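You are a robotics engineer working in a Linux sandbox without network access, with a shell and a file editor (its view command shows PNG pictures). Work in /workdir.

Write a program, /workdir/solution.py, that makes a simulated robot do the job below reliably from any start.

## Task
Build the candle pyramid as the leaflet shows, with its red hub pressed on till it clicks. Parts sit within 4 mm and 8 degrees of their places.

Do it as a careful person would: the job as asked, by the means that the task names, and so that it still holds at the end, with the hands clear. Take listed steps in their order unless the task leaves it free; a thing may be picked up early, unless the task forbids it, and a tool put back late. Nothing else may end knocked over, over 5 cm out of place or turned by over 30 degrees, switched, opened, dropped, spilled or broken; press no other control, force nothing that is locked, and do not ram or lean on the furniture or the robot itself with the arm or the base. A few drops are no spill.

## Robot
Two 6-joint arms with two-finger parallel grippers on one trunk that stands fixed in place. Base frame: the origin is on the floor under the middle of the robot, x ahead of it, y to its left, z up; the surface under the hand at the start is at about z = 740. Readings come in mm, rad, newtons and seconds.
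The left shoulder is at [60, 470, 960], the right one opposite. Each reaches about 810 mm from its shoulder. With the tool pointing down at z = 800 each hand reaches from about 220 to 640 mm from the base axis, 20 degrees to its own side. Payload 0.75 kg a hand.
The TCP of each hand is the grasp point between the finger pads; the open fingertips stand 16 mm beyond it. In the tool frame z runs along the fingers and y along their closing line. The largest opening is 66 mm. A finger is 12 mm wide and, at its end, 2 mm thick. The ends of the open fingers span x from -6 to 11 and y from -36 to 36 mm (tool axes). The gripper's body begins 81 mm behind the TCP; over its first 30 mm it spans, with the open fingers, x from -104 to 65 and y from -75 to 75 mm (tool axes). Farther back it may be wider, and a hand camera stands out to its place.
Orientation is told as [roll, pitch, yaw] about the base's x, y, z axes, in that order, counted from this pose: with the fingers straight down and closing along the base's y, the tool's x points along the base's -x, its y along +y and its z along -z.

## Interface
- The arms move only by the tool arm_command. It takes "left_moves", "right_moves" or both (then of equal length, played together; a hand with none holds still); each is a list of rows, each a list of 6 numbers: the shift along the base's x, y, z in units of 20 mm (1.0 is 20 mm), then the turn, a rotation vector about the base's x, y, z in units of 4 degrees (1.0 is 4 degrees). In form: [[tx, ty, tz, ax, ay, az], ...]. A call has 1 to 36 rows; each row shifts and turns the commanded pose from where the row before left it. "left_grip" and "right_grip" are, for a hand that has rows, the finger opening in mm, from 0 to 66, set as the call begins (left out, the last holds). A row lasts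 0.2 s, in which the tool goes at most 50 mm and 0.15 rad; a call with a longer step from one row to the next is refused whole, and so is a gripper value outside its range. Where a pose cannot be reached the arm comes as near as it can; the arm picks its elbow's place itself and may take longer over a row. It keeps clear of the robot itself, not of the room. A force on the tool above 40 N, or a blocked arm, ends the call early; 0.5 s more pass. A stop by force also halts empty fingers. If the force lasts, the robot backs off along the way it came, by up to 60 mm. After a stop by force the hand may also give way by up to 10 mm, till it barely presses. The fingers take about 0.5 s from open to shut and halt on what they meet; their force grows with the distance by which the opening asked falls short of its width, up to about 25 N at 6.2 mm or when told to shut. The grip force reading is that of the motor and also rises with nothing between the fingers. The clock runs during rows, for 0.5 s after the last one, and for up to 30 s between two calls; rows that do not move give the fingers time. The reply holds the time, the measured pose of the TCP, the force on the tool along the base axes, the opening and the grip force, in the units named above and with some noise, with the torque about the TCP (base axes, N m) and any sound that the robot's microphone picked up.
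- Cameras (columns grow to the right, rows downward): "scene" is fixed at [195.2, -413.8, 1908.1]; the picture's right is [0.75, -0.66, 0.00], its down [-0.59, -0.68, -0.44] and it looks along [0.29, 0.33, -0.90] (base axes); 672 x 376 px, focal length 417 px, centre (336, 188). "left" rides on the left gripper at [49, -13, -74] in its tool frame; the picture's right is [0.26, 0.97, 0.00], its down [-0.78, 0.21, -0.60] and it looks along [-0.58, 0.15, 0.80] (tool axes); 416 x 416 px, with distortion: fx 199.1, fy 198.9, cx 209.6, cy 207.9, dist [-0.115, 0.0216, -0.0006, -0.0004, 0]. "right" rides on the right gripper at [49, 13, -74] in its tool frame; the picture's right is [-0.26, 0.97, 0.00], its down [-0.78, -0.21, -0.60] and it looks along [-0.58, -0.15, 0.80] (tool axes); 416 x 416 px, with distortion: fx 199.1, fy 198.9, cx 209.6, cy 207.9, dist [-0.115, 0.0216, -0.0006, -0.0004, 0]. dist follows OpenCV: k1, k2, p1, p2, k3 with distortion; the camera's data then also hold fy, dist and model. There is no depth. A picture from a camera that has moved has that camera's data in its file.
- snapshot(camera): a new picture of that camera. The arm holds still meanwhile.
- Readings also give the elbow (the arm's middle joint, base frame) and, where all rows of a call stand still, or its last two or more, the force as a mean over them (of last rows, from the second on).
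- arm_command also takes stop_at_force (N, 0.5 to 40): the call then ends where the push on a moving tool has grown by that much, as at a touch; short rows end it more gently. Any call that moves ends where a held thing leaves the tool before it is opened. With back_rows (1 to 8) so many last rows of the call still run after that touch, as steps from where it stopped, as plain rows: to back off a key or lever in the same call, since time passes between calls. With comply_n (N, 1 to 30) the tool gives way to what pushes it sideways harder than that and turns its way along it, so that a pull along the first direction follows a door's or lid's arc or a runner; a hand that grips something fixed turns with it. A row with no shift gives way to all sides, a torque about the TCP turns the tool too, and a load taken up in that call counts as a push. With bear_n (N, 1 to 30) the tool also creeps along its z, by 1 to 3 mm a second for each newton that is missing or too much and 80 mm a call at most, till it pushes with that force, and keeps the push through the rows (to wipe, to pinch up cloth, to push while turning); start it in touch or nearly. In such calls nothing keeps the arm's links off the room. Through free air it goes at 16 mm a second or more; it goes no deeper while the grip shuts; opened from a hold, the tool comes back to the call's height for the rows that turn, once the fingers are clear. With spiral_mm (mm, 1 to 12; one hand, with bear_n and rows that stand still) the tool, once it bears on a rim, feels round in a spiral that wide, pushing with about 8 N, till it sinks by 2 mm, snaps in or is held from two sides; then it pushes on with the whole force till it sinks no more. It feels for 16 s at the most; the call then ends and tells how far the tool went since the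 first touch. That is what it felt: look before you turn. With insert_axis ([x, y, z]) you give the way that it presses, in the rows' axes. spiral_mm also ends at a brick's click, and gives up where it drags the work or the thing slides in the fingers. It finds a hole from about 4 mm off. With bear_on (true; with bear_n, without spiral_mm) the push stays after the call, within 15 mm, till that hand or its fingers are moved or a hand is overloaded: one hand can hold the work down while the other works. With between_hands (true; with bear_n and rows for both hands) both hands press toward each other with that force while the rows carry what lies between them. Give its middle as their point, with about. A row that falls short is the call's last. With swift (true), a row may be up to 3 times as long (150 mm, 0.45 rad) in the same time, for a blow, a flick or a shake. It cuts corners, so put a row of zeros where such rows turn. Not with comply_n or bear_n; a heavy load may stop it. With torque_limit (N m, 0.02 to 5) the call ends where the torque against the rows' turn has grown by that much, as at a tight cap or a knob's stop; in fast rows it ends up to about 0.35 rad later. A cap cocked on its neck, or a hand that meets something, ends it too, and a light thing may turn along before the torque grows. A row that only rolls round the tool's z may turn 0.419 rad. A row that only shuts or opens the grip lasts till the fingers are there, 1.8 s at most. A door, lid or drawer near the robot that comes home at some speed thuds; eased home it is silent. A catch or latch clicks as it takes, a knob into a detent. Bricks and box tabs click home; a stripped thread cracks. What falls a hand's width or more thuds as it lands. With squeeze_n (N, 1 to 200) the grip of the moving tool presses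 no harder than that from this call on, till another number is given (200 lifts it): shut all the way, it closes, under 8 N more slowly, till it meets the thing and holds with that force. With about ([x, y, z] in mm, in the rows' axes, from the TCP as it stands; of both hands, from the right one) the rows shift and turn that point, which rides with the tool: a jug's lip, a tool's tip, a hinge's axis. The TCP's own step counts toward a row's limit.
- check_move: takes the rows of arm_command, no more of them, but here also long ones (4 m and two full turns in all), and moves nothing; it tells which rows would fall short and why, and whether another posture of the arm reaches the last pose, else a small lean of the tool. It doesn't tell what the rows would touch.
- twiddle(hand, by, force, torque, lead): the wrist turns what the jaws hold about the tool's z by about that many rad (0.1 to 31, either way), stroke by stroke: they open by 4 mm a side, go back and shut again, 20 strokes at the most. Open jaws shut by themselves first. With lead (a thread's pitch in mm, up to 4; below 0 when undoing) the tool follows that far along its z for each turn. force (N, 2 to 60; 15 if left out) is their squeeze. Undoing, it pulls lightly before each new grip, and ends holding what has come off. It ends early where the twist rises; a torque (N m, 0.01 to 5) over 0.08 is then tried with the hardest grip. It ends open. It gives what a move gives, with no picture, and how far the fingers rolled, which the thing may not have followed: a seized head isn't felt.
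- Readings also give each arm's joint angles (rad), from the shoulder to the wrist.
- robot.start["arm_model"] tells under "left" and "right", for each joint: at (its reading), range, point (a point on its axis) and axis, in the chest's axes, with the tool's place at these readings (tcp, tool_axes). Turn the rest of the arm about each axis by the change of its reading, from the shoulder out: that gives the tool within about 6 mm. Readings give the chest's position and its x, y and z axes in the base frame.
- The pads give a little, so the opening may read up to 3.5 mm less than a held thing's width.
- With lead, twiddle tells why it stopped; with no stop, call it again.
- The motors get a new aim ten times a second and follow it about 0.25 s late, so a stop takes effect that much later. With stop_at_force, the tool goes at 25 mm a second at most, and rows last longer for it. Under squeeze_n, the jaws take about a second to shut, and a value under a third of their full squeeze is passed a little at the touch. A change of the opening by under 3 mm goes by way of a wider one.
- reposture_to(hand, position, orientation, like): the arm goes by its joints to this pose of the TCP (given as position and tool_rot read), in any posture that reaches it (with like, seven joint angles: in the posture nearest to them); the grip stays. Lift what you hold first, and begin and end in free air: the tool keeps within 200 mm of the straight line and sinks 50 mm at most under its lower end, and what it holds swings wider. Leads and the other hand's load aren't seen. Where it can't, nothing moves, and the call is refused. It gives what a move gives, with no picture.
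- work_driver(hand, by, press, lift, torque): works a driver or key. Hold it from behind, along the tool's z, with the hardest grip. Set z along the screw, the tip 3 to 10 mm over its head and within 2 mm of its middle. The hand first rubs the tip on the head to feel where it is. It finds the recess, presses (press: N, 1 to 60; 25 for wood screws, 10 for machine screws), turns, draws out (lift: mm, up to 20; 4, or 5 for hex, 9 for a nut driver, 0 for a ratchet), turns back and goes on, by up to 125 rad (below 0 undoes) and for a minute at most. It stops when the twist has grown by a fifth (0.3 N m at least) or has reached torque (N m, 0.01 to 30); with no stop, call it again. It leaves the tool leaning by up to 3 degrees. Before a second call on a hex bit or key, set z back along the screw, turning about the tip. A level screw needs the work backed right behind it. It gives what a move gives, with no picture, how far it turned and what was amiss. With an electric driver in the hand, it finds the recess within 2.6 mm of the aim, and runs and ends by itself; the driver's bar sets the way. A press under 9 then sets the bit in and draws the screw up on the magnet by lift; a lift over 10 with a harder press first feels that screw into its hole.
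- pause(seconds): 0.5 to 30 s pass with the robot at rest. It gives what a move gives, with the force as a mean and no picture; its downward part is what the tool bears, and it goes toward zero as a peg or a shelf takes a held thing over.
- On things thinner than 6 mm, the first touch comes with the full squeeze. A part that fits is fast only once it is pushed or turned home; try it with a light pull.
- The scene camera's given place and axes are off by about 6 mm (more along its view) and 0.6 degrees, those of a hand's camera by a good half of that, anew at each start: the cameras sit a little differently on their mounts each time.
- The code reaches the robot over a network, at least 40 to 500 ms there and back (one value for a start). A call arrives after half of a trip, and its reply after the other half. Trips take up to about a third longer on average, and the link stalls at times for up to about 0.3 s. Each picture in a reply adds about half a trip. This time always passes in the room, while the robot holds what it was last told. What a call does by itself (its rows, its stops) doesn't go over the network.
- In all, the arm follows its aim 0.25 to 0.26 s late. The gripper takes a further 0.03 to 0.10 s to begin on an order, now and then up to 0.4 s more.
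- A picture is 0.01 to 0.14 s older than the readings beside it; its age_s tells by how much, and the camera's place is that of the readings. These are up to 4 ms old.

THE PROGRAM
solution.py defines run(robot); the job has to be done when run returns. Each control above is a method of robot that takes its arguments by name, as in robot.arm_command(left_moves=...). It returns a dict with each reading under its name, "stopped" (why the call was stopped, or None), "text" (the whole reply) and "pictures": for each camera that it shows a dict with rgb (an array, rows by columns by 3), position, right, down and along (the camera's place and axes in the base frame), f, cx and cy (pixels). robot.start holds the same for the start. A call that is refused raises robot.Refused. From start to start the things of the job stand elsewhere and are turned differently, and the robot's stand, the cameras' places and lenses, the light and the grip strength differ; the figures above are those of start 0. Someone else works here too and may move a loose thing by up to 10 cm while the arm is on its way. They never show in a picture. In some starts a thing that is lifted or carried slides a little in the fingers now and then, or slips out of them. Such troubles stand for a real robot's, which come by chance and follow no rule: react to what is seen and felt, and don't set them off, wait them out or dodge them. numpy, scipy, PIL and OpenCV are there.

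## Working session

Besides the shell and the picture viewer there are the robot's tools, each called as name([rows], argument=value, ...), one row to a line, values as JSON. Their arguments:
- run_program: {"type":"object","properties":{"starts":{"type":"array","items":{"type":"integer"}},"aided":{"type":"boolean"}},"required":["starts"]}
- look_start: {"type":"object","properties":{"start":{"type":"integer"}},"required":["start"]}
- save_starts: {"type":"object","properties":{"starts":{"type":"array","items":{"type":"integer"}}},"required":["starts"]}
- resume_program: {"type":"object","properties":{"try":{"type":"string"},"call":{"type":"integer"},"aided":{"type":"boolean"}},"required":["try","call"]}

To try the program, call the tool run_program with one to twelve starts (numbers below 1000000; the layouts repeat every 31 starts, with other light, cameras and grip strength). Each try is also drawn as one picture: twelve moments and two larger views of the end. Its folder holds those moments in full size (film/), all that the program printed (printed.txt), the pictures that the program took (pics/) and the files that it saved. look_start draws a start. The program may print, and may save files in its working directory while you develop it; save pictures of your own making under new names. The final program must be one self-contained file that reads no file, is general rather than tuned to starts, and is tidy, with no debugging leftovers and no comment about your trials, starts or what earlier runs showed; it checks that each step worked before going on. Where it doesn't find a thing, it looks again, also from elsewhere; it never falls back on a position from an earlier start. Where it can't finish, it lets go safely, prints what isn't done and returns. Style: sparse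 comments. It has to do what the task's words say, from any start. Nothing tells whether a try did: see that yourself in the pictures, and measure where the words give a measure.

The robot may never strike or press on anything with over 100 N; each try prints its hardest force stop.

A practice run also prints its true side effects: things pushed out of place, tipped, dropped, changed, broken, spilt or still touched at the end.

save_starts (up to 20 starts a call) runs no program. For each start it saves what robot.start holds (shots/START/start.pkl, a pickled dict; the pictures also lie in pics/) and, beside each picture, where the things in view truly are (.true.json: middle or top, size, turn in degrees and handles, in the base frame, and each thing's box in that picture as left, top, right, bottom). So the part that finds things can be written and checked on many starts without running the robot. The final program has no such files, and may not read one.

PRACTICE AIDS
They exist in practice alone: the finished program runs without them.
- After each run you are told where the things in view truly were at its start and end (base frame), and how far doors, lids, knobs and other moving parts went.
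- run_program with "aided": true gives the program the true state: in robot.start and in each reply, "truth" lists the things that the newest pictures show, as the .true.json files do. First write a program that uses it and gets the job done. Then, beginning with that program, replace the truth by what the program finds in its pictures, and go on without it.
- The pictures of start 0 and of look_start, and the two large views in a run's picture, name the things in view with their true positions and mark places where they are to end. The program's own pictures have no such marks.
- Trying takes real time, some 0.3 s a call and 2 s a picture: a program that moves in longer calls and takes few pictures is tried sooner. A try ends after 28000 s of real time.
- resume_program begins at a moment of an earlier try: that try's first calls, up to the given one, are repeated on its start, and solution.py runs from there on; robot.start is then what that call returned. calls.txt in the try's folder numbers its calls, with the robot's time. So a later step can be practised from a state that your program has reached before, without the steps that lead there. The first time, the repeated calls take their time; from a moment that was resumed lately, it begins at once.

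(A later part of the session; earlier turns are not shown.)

```bash
cd /workdir; cat src/d_vision.py src/e_filter.py src/f_detect.py
```

```text
# ---------------------------------------------------------------- pictures

LEVELS = 40
# Clusters of each material: weight, then mean and spread of colour_features, with the table taken as white.
COLOURS = [
    (TABLE, 0.21, (0.04, -0.08, -0.53), (0.07, 0.07, 0.25)),
    (TABLE, 0.77, (0.00, 0.01, -0.04), (0.06, 0.06, 0.18)),
    (WOOD, 0.26, (1.23, -1.11, -1.19), (0.11, 0.19, 0.33)),
    (WOOD, 0.52, (1.05, -0.85, -0.57), (0.09, 0.12, 0.23)),
    (WOOD, 0.22, (0.73, -0.46, -0.23), (0.18, 0.18, 0.23)),
    (BRASS, 0.23, (1.64, -1.80, -1.86), (0.34, 0.46, 0.18)),
    (BRASS, 0.30, (1.13, -2.61, -1.52), (0.19, 0.42, 0.17)),
    (BRASS, 0.29, (0.81, -2.05, -1.01), (0.12, 0.42, 0.23)),
    (BRASS, 0.18, (0.42, -1.11, -0.23), (0.18, 0.40, 0.30)),
    (CREAM, 0.07, (0.56, -0.99, -0.99), (0.13, 0.22, 0.47)),
    (CREAM, 0.17, (0.38, -0.74, -0.19), (0.07, 0.10, 0.21)),
    (CREAM, 0.22, (0.25, -0.57, 0.09), (0.06, 0.10, 0.14)),
    (CREAM, 0.45, (0.14, -0.37, 0.30), (0.07, 0.11, 0.14)),
    (CREAM, 0.10, (0.02, -0.24, 0.41), (0.10, 0.13, 0.12)),
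    (RED, 0.48, (3.42, -0.49, -1.60), (0.28, 0.20, 0.25)),
    (RED, 0.21, (2.91, -0.80, -1.32), (0.50, 0.40, 0.27)),
    (RED, 0.22, (2.58, -0.20, -0.70), (0.33, 0.10, 0.23)),
    (RED, 0.09, (0.85, -0.19, -0.04), (0.47, 0.29, 0.29)),
    (GREEN, 0.12, (-0.31, -0.39, -2.52), (0.21, 0.25, 0.17)),
    (GREEN, 0.20, (-1.24, -1.39, -1.90), (0.35, 0.27, 0.26)),
    (GREEN, 0.29, (-1.53, -1.30, -1.13), (0.13, 0.11, 0.22)),
    (GREEN, 0.22, (-1.20, -1.01, -0.88), (0.14, 0.13, 0.26)),
    (GREEN, 0.17, (-0.66, -0.54, -0.64), (0.25, 0.21, 0.44)),
    (RACK, 0.75, (0.87, -0.76, -1.18), (0.14, 0.18, 0.37)),
    (RACK, 0.25, (0.54, -0.35, -0.62), (0.15, 0.15, 0.30)),
    (BLACK, 0.55, (0.19, -0.19, -1.99), (0.11, 0.13, 0.32)),
    (BLACK, 0.45, (0.07, -0.01, -1.69), (0.09, 0.11, 0.57)),
    (PALE, 1.00, (0.00, 0.10, 0.45), (0.06, 0.06, 0.15)),
]


def colour_features(balanced):
    r, g, b = np.moveaxis(np.log(balanced + 0.06), -1, 0)
    return np.stack([2 * (r - g), 2 * (b - g), (r + g + b) / 3], -1)


def material_table():
    """How likely each material is for each white-balanced colour."""
    axis = ((np.arange(LEVELS) + 0.5) / LEVELS) ** 2 * 2.8
    x = colour_features(np.stack(np.meshgrid(axis, axis, axis, indexing="ij"), -1).reshape(-1, 3))
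    table = np.zeros((len(x), ANY), np.float32)
    for material, weight, mean, spread in COLOURS:
        table[:, material] += weight * (1 + (((x - mean) / spread) ** 2).sum(1) / 6) ** -4.5 / np.prod(spread)
    table /= table.sum(1, keepdims=True)
    table[:, DARK] = table[:, BLACK]
    return table


class Picture:
    materials = material_table()

    def __init__(self, name, data):
        self.name = name
        self.rgb = np.asarray(data["rgb"])[..., :3].astype(np.float32)
        self.size = np.array(self.rgb.shape[1::-1])
        self.f = vec(data["f"], data.get("fy", data["f"]))
        self.c = vec(data["cx"], data["cy"]) + PIXEL_ORIGIN
        self.dist = np.array(data.get("dist", [0] * 5), float)
        u, _, vt = np.linalg.svd(np.array([data["right"], data["down"], data["along"]], float).T)
        self.told = self.pose = Pose(data["position"], u @ vt)
        self.white = vec(130, 130, 130)

    def pixels(self, flat):
        """From points of the ideal image plane to pixels."""
        k1, k2, p1, p2, k3 = self.dist
        x, y = flat[..., 0], flat[..., 1]
        r2 = x * x + y * y
        gain = 1 + r2 * (k1 + r2 * (k2 + r2 * k3))
        return np.stack([x * gain + 2 * p1 * x * y + p2 * (r2 + 2 * x * x),
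                         y * gain + 2 * p2 * x * y + p1 * (r2 + 2 * y * y)], -1) * self.f + self.c

    def project(self, points):
        local = self.pose.local(points)
        return self.pixels(np.clip(local[..., :2] / np.maximum(local[..., 2:], 1), -3, 3))

    def inside(self, uv, margin=3):
        return ((uv > margin) & (uv < self.size - 1 - margin)).all(-1)

    def rays_flat(self, flat):
        d = np.concatenate([flat, np.ones((len(flat), 1))], 1)
        return d / norm(d, axis=1, keepdims=True) @ self.pose.R.T

    def rays(self, uv):
        uv = np.asarray(uv, float).reshape(-1, 2)
        flat = (uv - self.c) / self.f
        for _ in range(12 if self.dist.any() else 0):
            flat = flat + (uv - self.pixels(flat)) / self.f
        return self.rays_flat(flat)

    def on_plane(self, uv, z):
        d = self.rays(uv)
        return self.pose.p + d * ((z - self.pose.p[2]) / np.minimum(d[:, 2:], -1e-3))

    def sample(self, uv):
        uv = uv.astype(np.float32)
        return cv2.remap(self.rgb, uv[..., 0], uv[..., 1], cv2.INTER_CUBIC, borderMode=cv2.BORDER_REPLICATE)

    def table_colour(self):
        grid = np.stack(np.meshgrid(np.arange(240, 680, 12), np.arange(-580, 580, 12), [TABLE_Z]), -1).reshape(-1, 3)
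        uv = self.project(grid)
        u, v = uv[self.inside(uv)].astype(int).T
        rgb = self.rgb[v, u]
        grey = rgb[(rgb.min(1) > 0.68 * rgb.max(1)) & (rgb[:, 1] > 60) & (rgb[:, 1] < 215)]
        if len(grey) < 150:
            return None
        return np.median(grey / grey[:, 1:2], 0) * np.percentile(grey[:, 1], 65)

    def classify(self, rgb):
        """Index into the table of materials."""
        k = (np.sqrt(np.maximum(rgb, 0) / (2.8 * self.white).astype(np.float32)) * LEVELS).astype(int)
        k = np.minimum(k, LEVELS - 1)
        return (k[..., 0] * LEVELS + k[..., 1]) * LEVELS + k[..., 2]

    def codes(self):
        return self.classify(self.rgb)

    def chance(self, material):
        return Picture.materials[:, material][self.codes]

    def lookup(self, image, points, outside=0.0):
        """Values of an image of this size where the points appear."""
        uv = self.project(points).astype(np.float32).reshape(-1, points.shape[-2], 2)
        return np.concatenate([cv2.remap(image, part, None, cv2.INTER_LINEAR, borderValue=outside)
                               for part in np.split(uv, range(30000, len(uv), 30000))]).reshape(points.shape[:-1])

    def coarse_rays(self):
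        """Rays in the camera's axes, for every third pixel."""
        return self.rays(np.stack(np.meshgrid(*[np.arange(1, n, 3) for n in self.size]), -1)) @ self.pose.R

    def owners(self, scene):
        """For every third pixel, the index of the solid that it shows, or -1."""
        return cast(scene, self.pose.p, self.coarse_rays @ self.pose.R.T)[1].reshape((self.size[1] + 1) // 3, -1)


class Outline:
    """The visible borders between materials on one solid of a scene, as the picture should show them."""

    def __init__(self, pic, scene, index, spacing=3.0):
        shape, pose = scene[index]
        eye = pose.local(pic.pose.p)
        step = [spacing * max(norm(piece.centre - eye), 60) / pic.f[0] for piece in shape.pieces]
        edges = [piece.edges(eye, s) for piece, s in zip(shape.pieces, step)]
        points, tangents = (np.concatenate(part) for part in zip(*edges))
        to_camera = pic.pose.inv() * pose
        local, along = to_camera(points), tangents @ to_camera.R.T
        flat = local[:, :2] / np.maximum(local[:, 2:], 1)
        keep = (local[:, 2] > 15) & pic.inside(pic.pixels(flat), 5)
        points, local, along, flat = points[keep], local[keep], along[keep], flat[keep]
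        along = along[:, :2] - flat * along[:, 2:]
        normals = along[:, ::-1] * (1, -1) / (norm(along, axis=1, keepdims=True) + 1e-12)
        probes = flat + normals * vec(-1.3, -0.25, 0.25, 1.3)[:, None, None] / pic.f[0]
        depth, owner, material = (a.reshape(4, -1) for a in cast(scene, pic.pose.p, pic.rays_flat(probes.reshape(-1, 2))))
        distance = norm(local, axis=1)
        own = (owner[1:3] == index) & (np.abs(depth[1:3] - distance) < 4 + 0.02 * distance)
        flip = own[1] & (~own[0] | (material[1] == DARK))
        normals[flip] *= -1
        material[:, flip], owner[:, flip], depth[:, flip] = material[::-1, flip], owner[::-1, flip], depth[::-1, flip]
        plain = (material[2] == material[3]) & (material[0] != material[2]) & ((material[0] == material[1]) | (owner[0] != index))
        in_front = (depth[2] > distance - 4 - 0.02 * distance) & (material[2] != BLACK) & (material[0] != BLACK)
        keep = own.any(0) & np.where(material[1] == BLACK, (owner[2] < 0) & (owner[3] < 0), (material[1] != material[2]) & plain & in_front)
        self.points, self.flat, self.normals = points[keep], flat[keep], normals[keep]
        self.inner, self.outer = material[1, keep], material[2, keep]
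        self.offsets, self.strength = np.zeros((2, 2, len(self.points)))

    def search(self, pic, reach):
        """Looks along each normal for such a border; keeps the two best places."""
        n = len(self.points)
        if not n:
            return
        reach = int(np.ceil(2 * reach))
        t = np.arange(-reach - 6, reach + 7) / 2
        side = self.normals[:, ::-1] * (1, -1) / pic.f[0]
        line = self.flat[:, None] + self.normals[:, None] * t[:, None] / pic.f[0]
        rgb = (pic.sample(pic.pixels(line + 0.6 * side[:, None])) + pic.sample(pic.pixels(line - 0.6 * side[:, None]))) / 2
        codes = pic.classify(rgb)
        inner = Picture.materials[codes, self.inner[:, None]]
        known = (self.outer != ANY)[:, None]
        outer = np.where(known, Picture.materials[codes, np.minimum(self.outer, ANY - 1)[:, None]], 1 - inner)
        m = 2 * reach + 1
        before = np.maximum(inner[:, 2:2 + m], inner[:, 4:4 + m])
        after = np.maximum(outer[:, 8:8 + m], outer[:, 10:10 + m])
        leaves = 1 - np.minimum(inner[:, 8:8 + m], inner[:, 10:10 + m])
        light = rgb.mean(2) + 8
        darker = np.clip(3 - 3 * np.minimum(light[:, 8:8 + m], light[:, 10:10 + m]) / light[:, 3:3 + m], 0, 1)
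        hole = self.outer == DARK
        self.unlit = (light[:, reach + 2:reach + 11].max(1) < 0.36 * pic.white.mean()) & (self.inner != BLACK)
        after[hole] = leaves[hole] = darker[hole]
        colour = rgb / pic.white.astype(np.float32)
        colour = colour - 0.6 * colour.mean(2, keepdims=True)
        slope = norm(colour[:, 2:] - colour[:, :-2], axis=2)
        low, mid, high = slope[:, 4:4 + m], slope[:, 5:5 + m], slope[:, 6:6 + m]
        score = np.minimum(mid / 0.06, 1) * np.sqrt(before * (0.7 * after + 0.3 * leaves)) * (mid >= low) * (mid > high)
        score = score * (0.75 + 0.25 * mid / (mid.max(1, keepdims=True) + 1e-6))
        rows = np.arange(n)
        for k in range(2):
            best = score.argmax(1)
            a, b, c = low[rows, best], mid[rows, best], high[rows, best]
            self.offsets[k] = t[best + 6] + np.clip(0.25 * (c - a) / np.maximum(2 * b - a - c, 1e-6), -0.3, 0.3)
            self.strength[k] = score[rows, best]
            score[rows, best] = 0
        self.strength[self.strength < 0.25] = 0

    def misfit(self, camera, pose, f, scale):
        """Residuals in pixels, their weights, and their slopes for a twist of the solid about its origin."""
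        arms = self.points @ pose.R.T
        local = camera.local(arms + pose.p)
        z = np.maximum(local[:, 2:], 5)
        flat = local[:, :2] / z
        both = ((flat - self.flat) * self.normals).sum(1) * f - self.offsets
        fit = self.strength / (1 + (both / scale) ** 2) ** 2
        pick = fit[1] > fit[0]
        g = np.concatenate([self.normals, -(self.normals * flat).sum(1, keepdims=True)], 1) * f / z @ camera.R.T
        return np.where(pick, both[1], both[0]), fit.max(0), np.concatenate([g, np.cross(arms, g)], 1)

    def slide(self, pic, reach):
        """Coarse search: the shift in the picture at which the outline best encloses its colours."""
        reach = int(reach)
        pad, side = reach + 8, 2 * reach + 1
        score = np.zeros((side, side), np.float32)
        plain = np.flatnonzero(self.inner != DARK)
        plain = plain[::1 + len(plain) // 120]
        for material in set(self.inner[plain]):
            chance = np.pad(cv2.GaussianBlur(pic.chance(material), (0, 0), 1.2), pad, mode="edge")
            some = plain[self.inner[plain] == material]
            for way in (-1, 1):
                for u, v in pic.pixels(self.flat[some] + way * 2.2 * self.normals[some] / pic.f[0]).round().astype(int) + 8:
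                    score -= way * chance[v:v + side, u:u + side]
        steps = np.arange(-reach, reach + 1)
        score = score / max(len(plain), 1) - 0.12 * (steps ** 2 + steps[:, None] ** 2) / reach ** 2
        shift = steps[list(np.unravel_index(score.argmax(), score.shape)[::-1])]
        uv = pic.pixels(self.flat)
        moved = pic.rays(uv + shift) @ pic.pose.R
        self.offsets = np.tile(((moved[:, :2] / moved[:, 2:] - self.flat) * self.normals).sum(1) * pic.f[0], (2, 1))
        self.strength = np.ones_like(self.offsets)


class Fit:
    """One solid of a scene fitted to a picture; `spread` is the covariance of its pose relative to the camera."""

    def __init__(self, pic, scene, index, spread):
        scene = list(scene)
        shape, start = scene[index]
        self.pose, self.count, self.support = start, 0, 0.0
        outline = Outline(pic, scene, index)
        if len(outline.points) < 8:
            return
        slopes = outline.misfit(pic.pose, start, pic.f[0], 1)[2]
        self.doubt = doubt = np.sqrt(((slopes @ spread) * slopes).sum(1).mean())
        stages = [None, 7, 4, 2] if doubt > 2.5 else [6, 3, 2] if doubt > 1.2 else [3, 2]
        prior, drawn = np.linalg.inv(spread), start
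        for reach in stages:
            if norm(self.pose(shape.corners[::5]) - drawn(shape.corners[::5]), axis=1).max() > 0.8:
                scene[index], drawn = (shape, self.pose), self.pose
                outline = Outline(pic, scene, index)
                if len(outline.points) < 8:
                    return
            if reach:
                outline.search(pic, reach)
            else:
                outline.slide(pic, min(4.5 * doubt, 70))
            for k in range(4 if reach else 2):
                r, w, slopes = outline.misfit(pic.pose, self.pose, pic.f[0], max(0.8, reach / (1.2 + k)) if reach else 200)
                w = w * (4 / max(1, reach - 2) if reach else 0.05)
                # Blur and lighting widen or narrow a whole outline a little; that offset is left free.
                common, total = slopes.T @ w, w.sum() + 30
                self.weight = slopes.T * w @ slopes - np.outer(common, common) / total
                self.pull = common * (w @ r) / total - slopes.T @ (w * r)
                step = np.linalg.solve(self.weight + prior, self.pull - prior @ start.twist_to(self.pose))
                self.pose, self.pull = self.pose.moved(step), self.pull - self.weight @ step
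        borne_out = (w > 0) & (np.abs(r) < 1)
        self.outline, self.count = outline, int((borne_out | ~outline.unlit).sum())
        self.support = borne_out.sum() / max(self.count, 0.6 * len(r))

    @property
    def evidence(self):
        """How much the picture speaks for (above 0) or against the solid being here."""
< truncated lines 286-413 >
...q[3]), (1, q[4]), (2, self.sign * q[5])):
            frames.append(frames[-1] @ spin(axis, angle))
        elbow = frames[1] @ UPPER_ARM
        wrist = elbow + frames[2][..., 2] * FOREARM
        return frames, elbow, wrist, Pose(wrist + frames[5][..., 2] * HAND, frames[5])

    def read_pose(self, q):
        return self.links(q)[3].shifted(self.shoulder)

    def inverse(self, pose):
        x, y, z = np.moveaxis(pose.p - pose.R[..., 2] * HAND - self.shoulder, -1, 0)
        r, upper, kink = np.hypot(x, y), norm(UPPER_ARM), np.arctan2(UPPER_ARM[0], UPPER_ARM[2])
        bend = np.arccos(np.clip((r * r + z * z - upper ** 2 - FOREARM ** 2) / (2 * upper * FOREARM), -1, 1))
        swing = np.arctan2(y, x)
        lean = np.arctan2(r, z) - np.arctan2(FOREARM * np.sin(bend), upper + FOREARM * np.cos(bend)) - kink
        M = (rot_z(swing) @ rot_y(lean + bend + kink)).swapaxes(-1, -2) @ pose.R
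        return np.stack([self.sign * swing, lean, bend + kink, self.sign * np.arctan2(M[..., 1, 2], M[..., 0, 2]),
                         np.arccos(np.clip(M[..., 2, 2], -1, 1)), self.sign * np.arctan2(M[..., 2, 1], -M[..., 2, 0])], -1)

    def solve(self, pose):
        """The joint readings at which the tool truly has this pose."""
        return self.inverse((self.parent.pose.inv() * pose).moved(-self.drift).shifted(self.shoulder)) - self.offsets

    def pose_at(self, q):
        return self.parent.pose * self.links(q + self.offsets)[3].moved(self.drift)

    def joints_in(self, reading):
        return np.delete(reading[self.name + "_joint angles"], 2)

    def read(self, reading):
        q = self.joints_in(reading)
        keep = np.exp(-norm(q - self.q) - 0.05 * (q != self.q).any())
        rows, cov = slice(self.index.start + 6, self.index.stop), self.known.cov
        cov[rows] *= keep
        cov[:, rows] *= keep
        cov[rows, rows] += (1.003 - keep ** 2) * self.DRIFT
        self.q, self.drift = q, self.drift * keep
        self.width, self.force = reading[self.name + "_width"], np.array(reading[self.name + "_wrist_force"])
        self.correct(np.zeros(12))

    def correct(self, change):
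        self.offsets, self.drift = self.offsets + change[:6], self.drift + change[6:]
        self.local = self.links(self.q + self.offsets)[3].moved(self.drift)

    def own_slopes(self):
        frames, elbow, wrist, tool = self.links(self.q + self.offsets)
        axes = np.array([R[:, k] * (self.sign if k == 2 else 1) for R, k in zip(frames, (2, 1, 1, 2, 1, 2))])
        pivots = np.array([0 * elbow, 0 * elbow, elbow, wrist, wrist, wrist])
        return np.hstack([np.hstack([np.cross(axes, tool.p - pivots), axes]).T, np.eye(6)])

    @property
    def shape(self):
        return fingers(self.width)

    def solids(self, viewer):
        """What this arm, its fingers aside, hides from a camera."""
        frames, elbow, _, _ = self.links(self.q + self.offsets)
        solids = [(hand_body(self.width), self.pose)]
        if viewer != self.name:
            solids += [(CAMERA_BODY, self.pose), (UPPER_LINK, self.parent.pose * Pose(R=frames[1])),
                       (LOWER_LINK, self.parent.pose * Pose(elbow, frames[2]))]
        return solids

    def balls(self, q, width, load=None):
        """Centres and radii of balls that cover the arm, the hand and its load (shape, pose in the tool)."""
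        _, elbow, wrist, tool = self.links(q + self.offsets)
        hand = hand_balls(width)
        if load:
            skin = load[1](load[0].skin)
            hand = np.vstack([hand, np.hstack([skin, np.ones((len(skin), 1))])])
        upper, fore = np.linspace(0.7, 1, 3)[:, None], np.linspace(0.15, 1, 7)[:, None]
        centres = np.concatenate([elbow[:, None] * upper, elbow[:, None] + (wrist - elbow)[:, None] * fore, tool(hand[:, :3])], 1)
        return self.parent.pose(centres), np.concatenate([[55] * 3, [44] * 7, hand[:, 3]])

    def settled(self):
        """Joint angles that give the read place of the tool, or of the part it holds, at the commanded wrist angles.

        The robot solves a command's position exactly but its orientation only roughly, so the readings of single
        joints say little about their lag.
        """
        q = self.aim - self.sag - self.way * self.friction
        tip = self.held.local.p if self.held else np.zeros(3)
        slopes = lever(self.local.R @ tip)[:3] @ self.own_slopes()[:, :3]
        for _ in range(2):
            q[:3] += np.linalg.solve(slopes, self.read_pose(self.q)(tip) - self.read_pose(q)(tip))
        return q

    def rows(self, path):
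        """Command rows that take the joints along a path of readings."""
        rows, at = [], self.settled()
        for q in path:
            way = np.sign(q - at) * (np.abs(q - at) > 0.0008)
            at = np.where(way != 0, q, at)
            self.aim = np.where(way != 0, q + self.sag + way * self.friction, self.aim)
            self.way = np.where(way != 0, way, self.way)
            twist = self.command.twist_to(self.read_pose(self.aim))
            count = int(max(norm(twist[:3]) / 48, norm(twist[3:]) / 0.145)) + 1
            rows += [twist / count / np.repeat([20, 4 * DEG], 3)] * count
            self.command = self.command.moved(twist)
        return rows

    def learn_lead(self, before):
        """After a free move: corrects the large joints' sag and friction by where they came to rest."""
        now = self.settled()
        travel = norm((now - before)[1:5])
        for j, cov in enumerate(self.lead_cov):
            cov += np.diag([0.0008 ** 2 + (0.012 * travel) ** 2, 0.0002 ** 2 + (0.002 * travel) ** 2])
            beyond = self.aim[j] - now[j] - self.sag[j]
            moved = (now[j] - before[j]) * self.way[j] > 0.003
            if moved or abs(beyond) > self.friction[j]:
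                slope = vec(1, self.way[j] if moved else np.sign(beyond))
                gain = cov @ slope / (slope @ cov @ slope + 0.0015 ** 2)
                change = gain * (beyond - slope[1] * self.friction[j])
                self.sag[j], self.friction[j] = self.sag[j] + change[0], np.clip(self.friction[j] + change[1], 0.001, 0.025)
                cov -= np.outer(gain, slope @ cov)


# ---------------------------------------------------------------- finding things

TABLE_AREA = vec(170, -780), vec(830, 660)


class Rest:
    """One way in which a kind of thing rests on the table, with a template to look for it."""

    def __init__(self, kind, shape, material, key, turn=None, lift=0.0, period=360, play=(0.3, 0.3), rare=False):
        self.kind, self.shape, self.material, self.period = kind, shape, material, period * DEG
        self.rare, self.on_table = rare, lift == 0
        R = np.eye(3) if turn is None else turn
        key = R @ vec(*key)
        self.pose = Pose((-key[0], -key[1], lift - (shape.corners @ R[2]).min()), R)
        self.cov = variances((7, 7, play[0]), (play[1], play[1], 10))
        self.height = TABLE_Z + self.pose.p[2] + key[2]
        self.top = TABLE_Z + self.pose(shape.corners)[:, 2].max()

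    @functools.cache
    def template(self, slant):
        """Outline points, outward normals and materials, as seen from +x at this angle from above."""
        R = tool_axes(np.pi, slant)
        centre = self.pose(self.shape.centre)
        view = Picture("", dict(rgb=np.zeros((600, 600, 3)), f=1000, cx=300, cy=300, position=centre - 1000 * R[:, 2],
                                right=R[:, 0], down=R[:, 1], along=R[:, 2]))
        outline = Outline(view, [(self.shape, self.pose)], 0)
        rim = np.flatnonzero(outline.outer == ANY)
        rim = rim[np.linspace(0, len(rim) - 1, 32).astype(int)]
        return self.pose(outline.points[rim]), outline.normals[rim] @ R[:, :2].T, outline.inner[rim]

    def match(self, pic, maps, spots, yaws, slant):
        """The best of these placings as rows (x, y, yaw, score)."""
        points, normals, materials = self.template(slant)
        probe = np.clip(self.shape.radius / 18, 4, 9)
        for stride, keep in ((4, 2500), (1, 400)):
            poses, score = Pose(spots, rot_z(yaws)), 0
            for m in set(materials[::stride]):
                some = np.flatnonzero(materials[::stride] == m) * stride
                inner, outer = (pic.lookup(maps(m), poses(points[some] + way * probe * normals[some]), 0.3) for way in (-1, 1))
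                score = score + (inner - outer).sum(1) * stride / len(points)
            best = np.argsort(-score)[:keep]
            spots, yaws, score = spots[best], yaws[best], score[best]
        return np.column_stack([spots[:, :2], yaws, score])

    def candidates(self, pic, maps, count):
        """The likeliest poses, given a map of each material."""
        v, u = np.nonzero(maps(self.material) > 0.5)
        spots = pic.on_plane(np.stack([u, v], 1), self.height)
        spots = spots[((spots[:, :2] > TABLE_AREA[0]) & (spots[:, :2] < TABLE_AREA[1])).all(1)]
        spots = spots[norm(spots - pic.pose.p, axis=1) < pic.f[0] * (2 + self.shape.radius / 80 + 2 * (pic.name == "scene"))]
        grain = 3.5 + self.shape.radius / 40
        spots = spots[np.unique((spots[:, 0] // grain) * 1000 + spots[:, 1] // grain, return_index=True)[1]] * (1, 1, 0) + EZ * TABLE_Z
        if not len(spots):
            return []
        if self.period:
            yaws = np.arange(-self.period / 2, self.period / 2, min(12 * DEG, 9 / self.shape.radius))
            rows = self.match(pic, maps, np.repeat(spots, len(yaws), 0), np.tile(yaws, len(spots)), 0.0)
        else:
            x, y, z = (pic.pose.p - spots).T
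            slants = np.minimum(np.arctan2(np.hypot(x, y), z - self.shape.centre[2]) // 0.3, 3) * 0.3 + 0.15
            rows = np.vstack([self.match(pic, maps, spots[slants == s], np.arctan2(y, x)[slants == s], s) for s in set(slants)])
        found = []
        while len(found) < count and rows[:, 3].max() > 0.28:
            x, y, yaw, score = rows[rows[:, 3].argmax()]
            found.append((score, self, Pose((x, y, TABLE_Z), rot_z(yaw)) * self.pose))
            alike = np.abs(wrap(rows[:, 2] - yaw, self.period or 1e-9)) < 0.7
            rows[alike & (norm(rows[:, :2] - (x, y), axis=1) < min(0.4 * self.shape.radius + 6, 25)), 3] = 0
        return found

    def phased(self, pic, pose):
        """Turns a round part about its axis until its holes and cups lie where the picture lacks its own colour."""
        if self.kind not in ("base", "turntable", "hub"):
            return pose
        marks = [piece.centre + 0.6 * (piece.corners() - piece.centre) for piece in self.shape.pieces if norm(piece.centre[:2]) > 10]
        turned = pose * Pose(R=rot_z(np.arange(0, 120, 3) * DEG))
        own = pic.chance(self.material) * np.minimum(pic.rgb.mean(2) / pic.white.mean(), 1).astype(np.float32)
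        return turned[pic.lookup(own, turned(np.concatenate(marks)), 0.5).sum(1).argmin()]


RESTS = [
    Rest("base", BASE, WOOD, (0, 45, 20), period=0),
    Rest("leaflet", LEAFLET, PALE, (10, 0, 18), period=30, play=(1, 0.5)),
    Rest("yoke", YOKE, GREEN, (0, 10, 10), period=120),
    Rest("hub", HUB, RED, (0, 0, 28), period=0),
    Rest("turntable", TURNTABLE, CREAM, (15, 0, 37), period=0, play=(0.5, 1)),
    Rest("turntable", TURNTABLE, CREAM, (0, 20, 37), rot_y(25 * DEG), play=(3, 5)),
    *[Rest("rack", shape, RACK, (0, 12, shape.corners[:, 2].max()), play=(1, 0.3)) for shape in RACKS.values()],
    Rest("pillar", PILLAR, CREAM, (0, 0, 115), lift=14, period=0, play=(0.7, 1)),
    Rest("tree", TREE, GREEN, (0, 0, 30), period=0, play=(2.5, 0.7)),
    Rest("tree", TREE, GREEN, (0, 0, 30), rot_y(103 * DEG), play=(1.5, 4)),
    Rest("candle", CANDLE, RED, (0, 0, 45), lift=4, period=0, play=(1.5, 1)),
    Rest("vane", VANE, CREAM, (80, 0, 4), rot_y(9 * DEG) @ rot_x(-35 * DEG), play=(1, 2)),
    Rest("vane", VANE, CREAM, (80, 0, 4), rot_y(2 * DEG), lift=7, play=(1, 2)),
    # After a fall: lying on the table, or propped on something.
    *[Rest(*thing, lift=lift, play=play, rare=True) for lift, play in ((0, (1, 3)), (13, (11, 10))) for thing in (
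        ("turntable", TURNTABLE, CREAM, (0, 0, 37), rot_y(106.5 * DEG)),
        ("pillar", PILLAR, CREAM, (0, 0, 60), rot_y(90 * DEG)),
        ("candle", CANDLE, RED, (0, 0, 37), rot_y(90 * DEG)),
        ("hub", HUB, RED, (0, 0, 14), rot_y(90 * DEG)),
        ("vane", VANE, CREAM, (80, 0, 4), rot_x(30 * DEG)),
        ("vane", VANE, CREAM, (80, 0, 4), rot_x(-75 * DEG)),
        ("vane", VANE, CREAM, (80, 0, 4), rot_y(4 * DEG) @ rot_x(145 * DEG)))],
    *[Rest(*thing, lift=13, play=(11, 10), rare=True) for thing in (
        ("tree", TREE, GREEN, (0, 0, 30), rot_y(103 * DEG)),
        ("yoke", YOKE, GREEN, (0, 10, 10)),
        ("vane", VANE, CREAM, (80, 0, 4), rot_x(-30 * DEG)))],
    Rest("candle", CANDLE, RED, (0, 0, 45), period=0, rare=True),
    Rest("hub", HUB, RED, (0, 0, 28), lift=13, period=0, play=(11, 10), rare=True),
]
COUNTS = dict(base=1, leaflet=1, yoke=1, hub=1, turntable=1, rack=3, pillar=3, tree=3, candle=3, vane=6)
LANDMARKS = ("base", "leaflet", "yoke", "hub", "turntable", "rack")


def detect(pic, scene, owners, rests, count, camera_cov):
    """Up to `count` fits of a kind of thing that the scene does not hold yet; `owners` is the scene's image."""
    @functools.cache
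    def explained(material):
        alike = {BLACK, PALE, material, {WOOD: RACK, RACK: WOOD}.get(material)}
        return np.array([bool(shape.materials & alike) for shape, _ in scene] + [False])[owners]

    @functools.cache
    def maps(material):
        known = cv2.resize(explained(material).astype(np.float32), tuple(pic.size.tolist())) > 0.2
        return cv2.GaussianBlur(np.where(known, np.float32(0.3), pic.chance(material)), (0, 0), 0.7)

    tried = sorted((c for rest in rests for c in rest.candidates(pic, maps, count + 1)), key=lambda c: -c[0])
    fits = []
    for score, rest, pose in tried[:2 * count + 2]:
        if score > 0.6 * tried[0][0]:
            arm = lever(pose.p - pic.pose.p)
            spread = rest.cov + arm @ camera_cov @ arm.T * np.diag(vec(0, 0, 1, 1, 1, 0))
            fit = Fit(pic, scene + [(rest.shape, rest.phased(pic, pose))], len(scene), spread)
            fit.rest, fit.start, fit.score = rest, pose, score
            fits.append(fit)
    found, taken = [], np.zeros(owners.shape, bool)
    for fit in sorted(fits, key=lambda fit: 0.1 * fit.rest.rare - fit.support - 0.3 * fit.score):
        if fit.evidence > 0.02 and len(found) < count:
            mask = pic.owners([(fit.rest.shape, fit.pose)]) == 0
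            around = (cv2.dilate(mask.astype(np.uint8), np.ones((5, 5))) > mask) & (owners < 0)
            on_table = fit.rest.kind != "rack" or (pic.chance(TABLE)[1::3, 1::3][around].sum() > 0.55 * around.sum() and abs(fit.pose.p[1]) < 600)
            if on_table and (mask & ~taken & ~explained(fit.rest.material)).sum() > 0.6 * mask.sum():
                taken |= mask
                found.append(fit)
    return found
```

```bash
cd /workdir; sed -n 1,135p src/e_filter.py
```

```text
# ---------------------------------------------------------------- what is known

def variances(mm, degrees):
    return np.diag(np.concatenate([np.broadcast_to(mm, 3), np.broadcast_to(degrees, 3) * DEG]) ** 2)


class Filter:
    """The joint covariance of all nodes."""

    def __init__(self):
        self.nodes, self.cov = [], np.zeros((0, 0))

    def add(self, node, cov):
        n = len(self.cov)
        self.cov = np.pad(self.cov, (0, len(cov)))
        self.cov[n:, n:] = cov
        self.nodes.append(node)
        return slice(n, len(self.cov))

    def relative(self, camera, node):
        return node.slopes() - lever(node.pose.p - camera.pose.p) @ camera.slopes()

    def spread(self, camera, node):
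        slopes = self.relative(camera, node)
        return slopes @ self.cov @ slopes.T

    def update(self, camera, node, fit):
        seen_from, done = camera.pose, np.zeros(len(self.cov))
        ray = fit.pose(node.shape.centre) - seen_from.p
        floor = variances(0.1 + 0.0005 * norm(ray), 0.1)
        floor[:3, :3] += np.outer(ray, ray) * 0.003 ** 2
        to_origin = lever(fit.pose.p - seen_from.p - ray)
        soften = np.linalg.inv(np.eye(6) + fit.weight @ to_origin @ floor @ to_origin.T)
        weight, pull = soften @ fit.weight, soften @ fit.pull
        for _ in range(3):
            back = seen_from * camera.pose.inv()
            slopes = in_axes(back.R) @ self.relative(camera, node)
            gap = (back * node.pose).twist_to(fit.pose) + slopes @ done
            gain = self.cov @ slopes.T @ np.linalg.inv(np.eye(6) + weight @ slopes @ self.cov @ slopes.T)
            change = gain @ (weight @ gap + pull) - done
            done += change
            for other in self.nodes:
                other.correct(change[other.index])
            if np.abs(slopes[3:] @ change).max() < 0.003:
                break
        self.cov -= gain @ weight @ slopes @ self.cov
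        self.cov = (self.cov + self.cov.T) / 2


class Node:
    """Something whose pose relative to its parent is estimated."""

    def __init__(self, known, local, cov, parent=None):
        self.known, self.local, self.parent = known, local, parent
        self.index = known.add(self, cov)

    @property
    def pose(self):
        return self.parent.pose * self.local if self.parent else self.local

    def own_slopes(self):
        return np.eye(6)

    def slopes(self):
        if self.parent:
            R = self.parent.pose.R
            slopes = lever(R @ self.local.p) @ self.parent.slopes()
        else:
            R, slopes = np.eye(3), np.zeros((6, len(self.known.cov)))
        slopes[:, self.index] += in_axes(R) @ self.own_slopes()
        return slopes

    def correct(self, change):
        self.local = self.local.moved(change)

    def loosen(self, cov):
        self.known.cov[self.index, self.index] += cov

    def put(self, parent, local, cov):
        self.parent, self.local = parent, local
        self.known.cov[self.index], self.known.cov[:, self.index] = 0, 0
        self.loosen(cov)


# ---------------------------------------------------------------- the arms

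JOINT_LOW = vec(-3.0, -1.75, 0.45, -2.95, 0.25, -2.95)
JOINT_HIGH = vec(3.0, 1.17, 3.0, 2.95, 2.12, 2.95)
UPPER_ARM, FOREARM, HAND = vec(59.55, 0, 300), 300.0, 199.8
DOWN = np.diag([-1.0, 1, -1])
MOUNTS = {"left": Pose((48.85, -13.1, -73.3), rot(vec(-31.13, -23.98, 72.5) * DEG)),
          "right": Pose((48.2, 12.6, -74.1), rot(vec(-25.68, -33.38, 100.85) * DEG))}


def tool_axes(azimuth, tilt, roll=0.0):
    """The tool leaning from straight down toward an azimuth; with no roll its camera is on the lower side."""
    return rot_z(azimuth) @ rot_y(-np.asarray(tilt)) @ rot_z(roll) @ DOWN


class Arm(Node):
    """The tool's true pose: the read joint angles plus offsets, on a stand of its own, plus a small drift."""
    DRIFT = variances(0.8, 0.15)

    def __init__(self, known, name, reading):
        self.name, self.sign = name, -1 if name == "left" else 1
        self.shoulder = vec(60, -470 * self.sign, 960)
        self.offsets, self.drift = np.zeros(6), np.zeros(6)
        self.q = self.joints_in(reading)
        cov = np.diag(np.concatenate([(vec(1, 1.2, 1.2, 2.5, 2.5, 2.5) * DEG) ** 2, np.diag(self.DRIFT)]))
        super().__init__(known, None, cov, Node(known, Pose(self.shoulder), variances(5, 0.35)))
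        self.camera = Node(known, MOUNTS[name], variances(3, 0.35), self)
        self.held = None
        self.ready = self.inverse(Pose((330, -500 * self.sign, 1080), tool_axes(0.0, 0.2)))
        # The command leads each joint by its sag, and by its friction in the direction of travel.
        self.sag, self.friction = vec(0, -0.004, -0.015, 0, 0, 0), vec(0.005, 0.014, 0.008, 0.002, 0.003, 0.002)
        self.lead_cov = np.tile(np.diag([0.008, 0.002]) ** 2, (3, 1, 1))
        self.aim, self.way = self.q + self.sag, np.zeros(6)
        self.command = Pose(self.read_pose(self.aim).p, DOWN)
        self.read(reading)

    def links(self, q):
        """Joint frames, elbow, wrist and tool, from the shoulder."""
        q = np.moveaxis(q, -1, 0)
        frames = [rot_z(self.sign * q[0])]
        for axis, angle in ((1, q[1]), (1, q[2]), (2, self.sign * q[3]), (1, q[4]), (2, self.sign * q[5])):
            frames.append(frames[-1] @ spin(axis, angle))
        elbow = frames[1] @ UPPER_ARM
        wrist = elbow + frames[2][..., 2] * FOREARM
        return frames, elbow, wrist, Pose(wrist + frames[5][..., 2] * HAND, frames[5])

    def read_pose(self, q):
        return self.links(q)[3].shifted(self.shoulder)
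```

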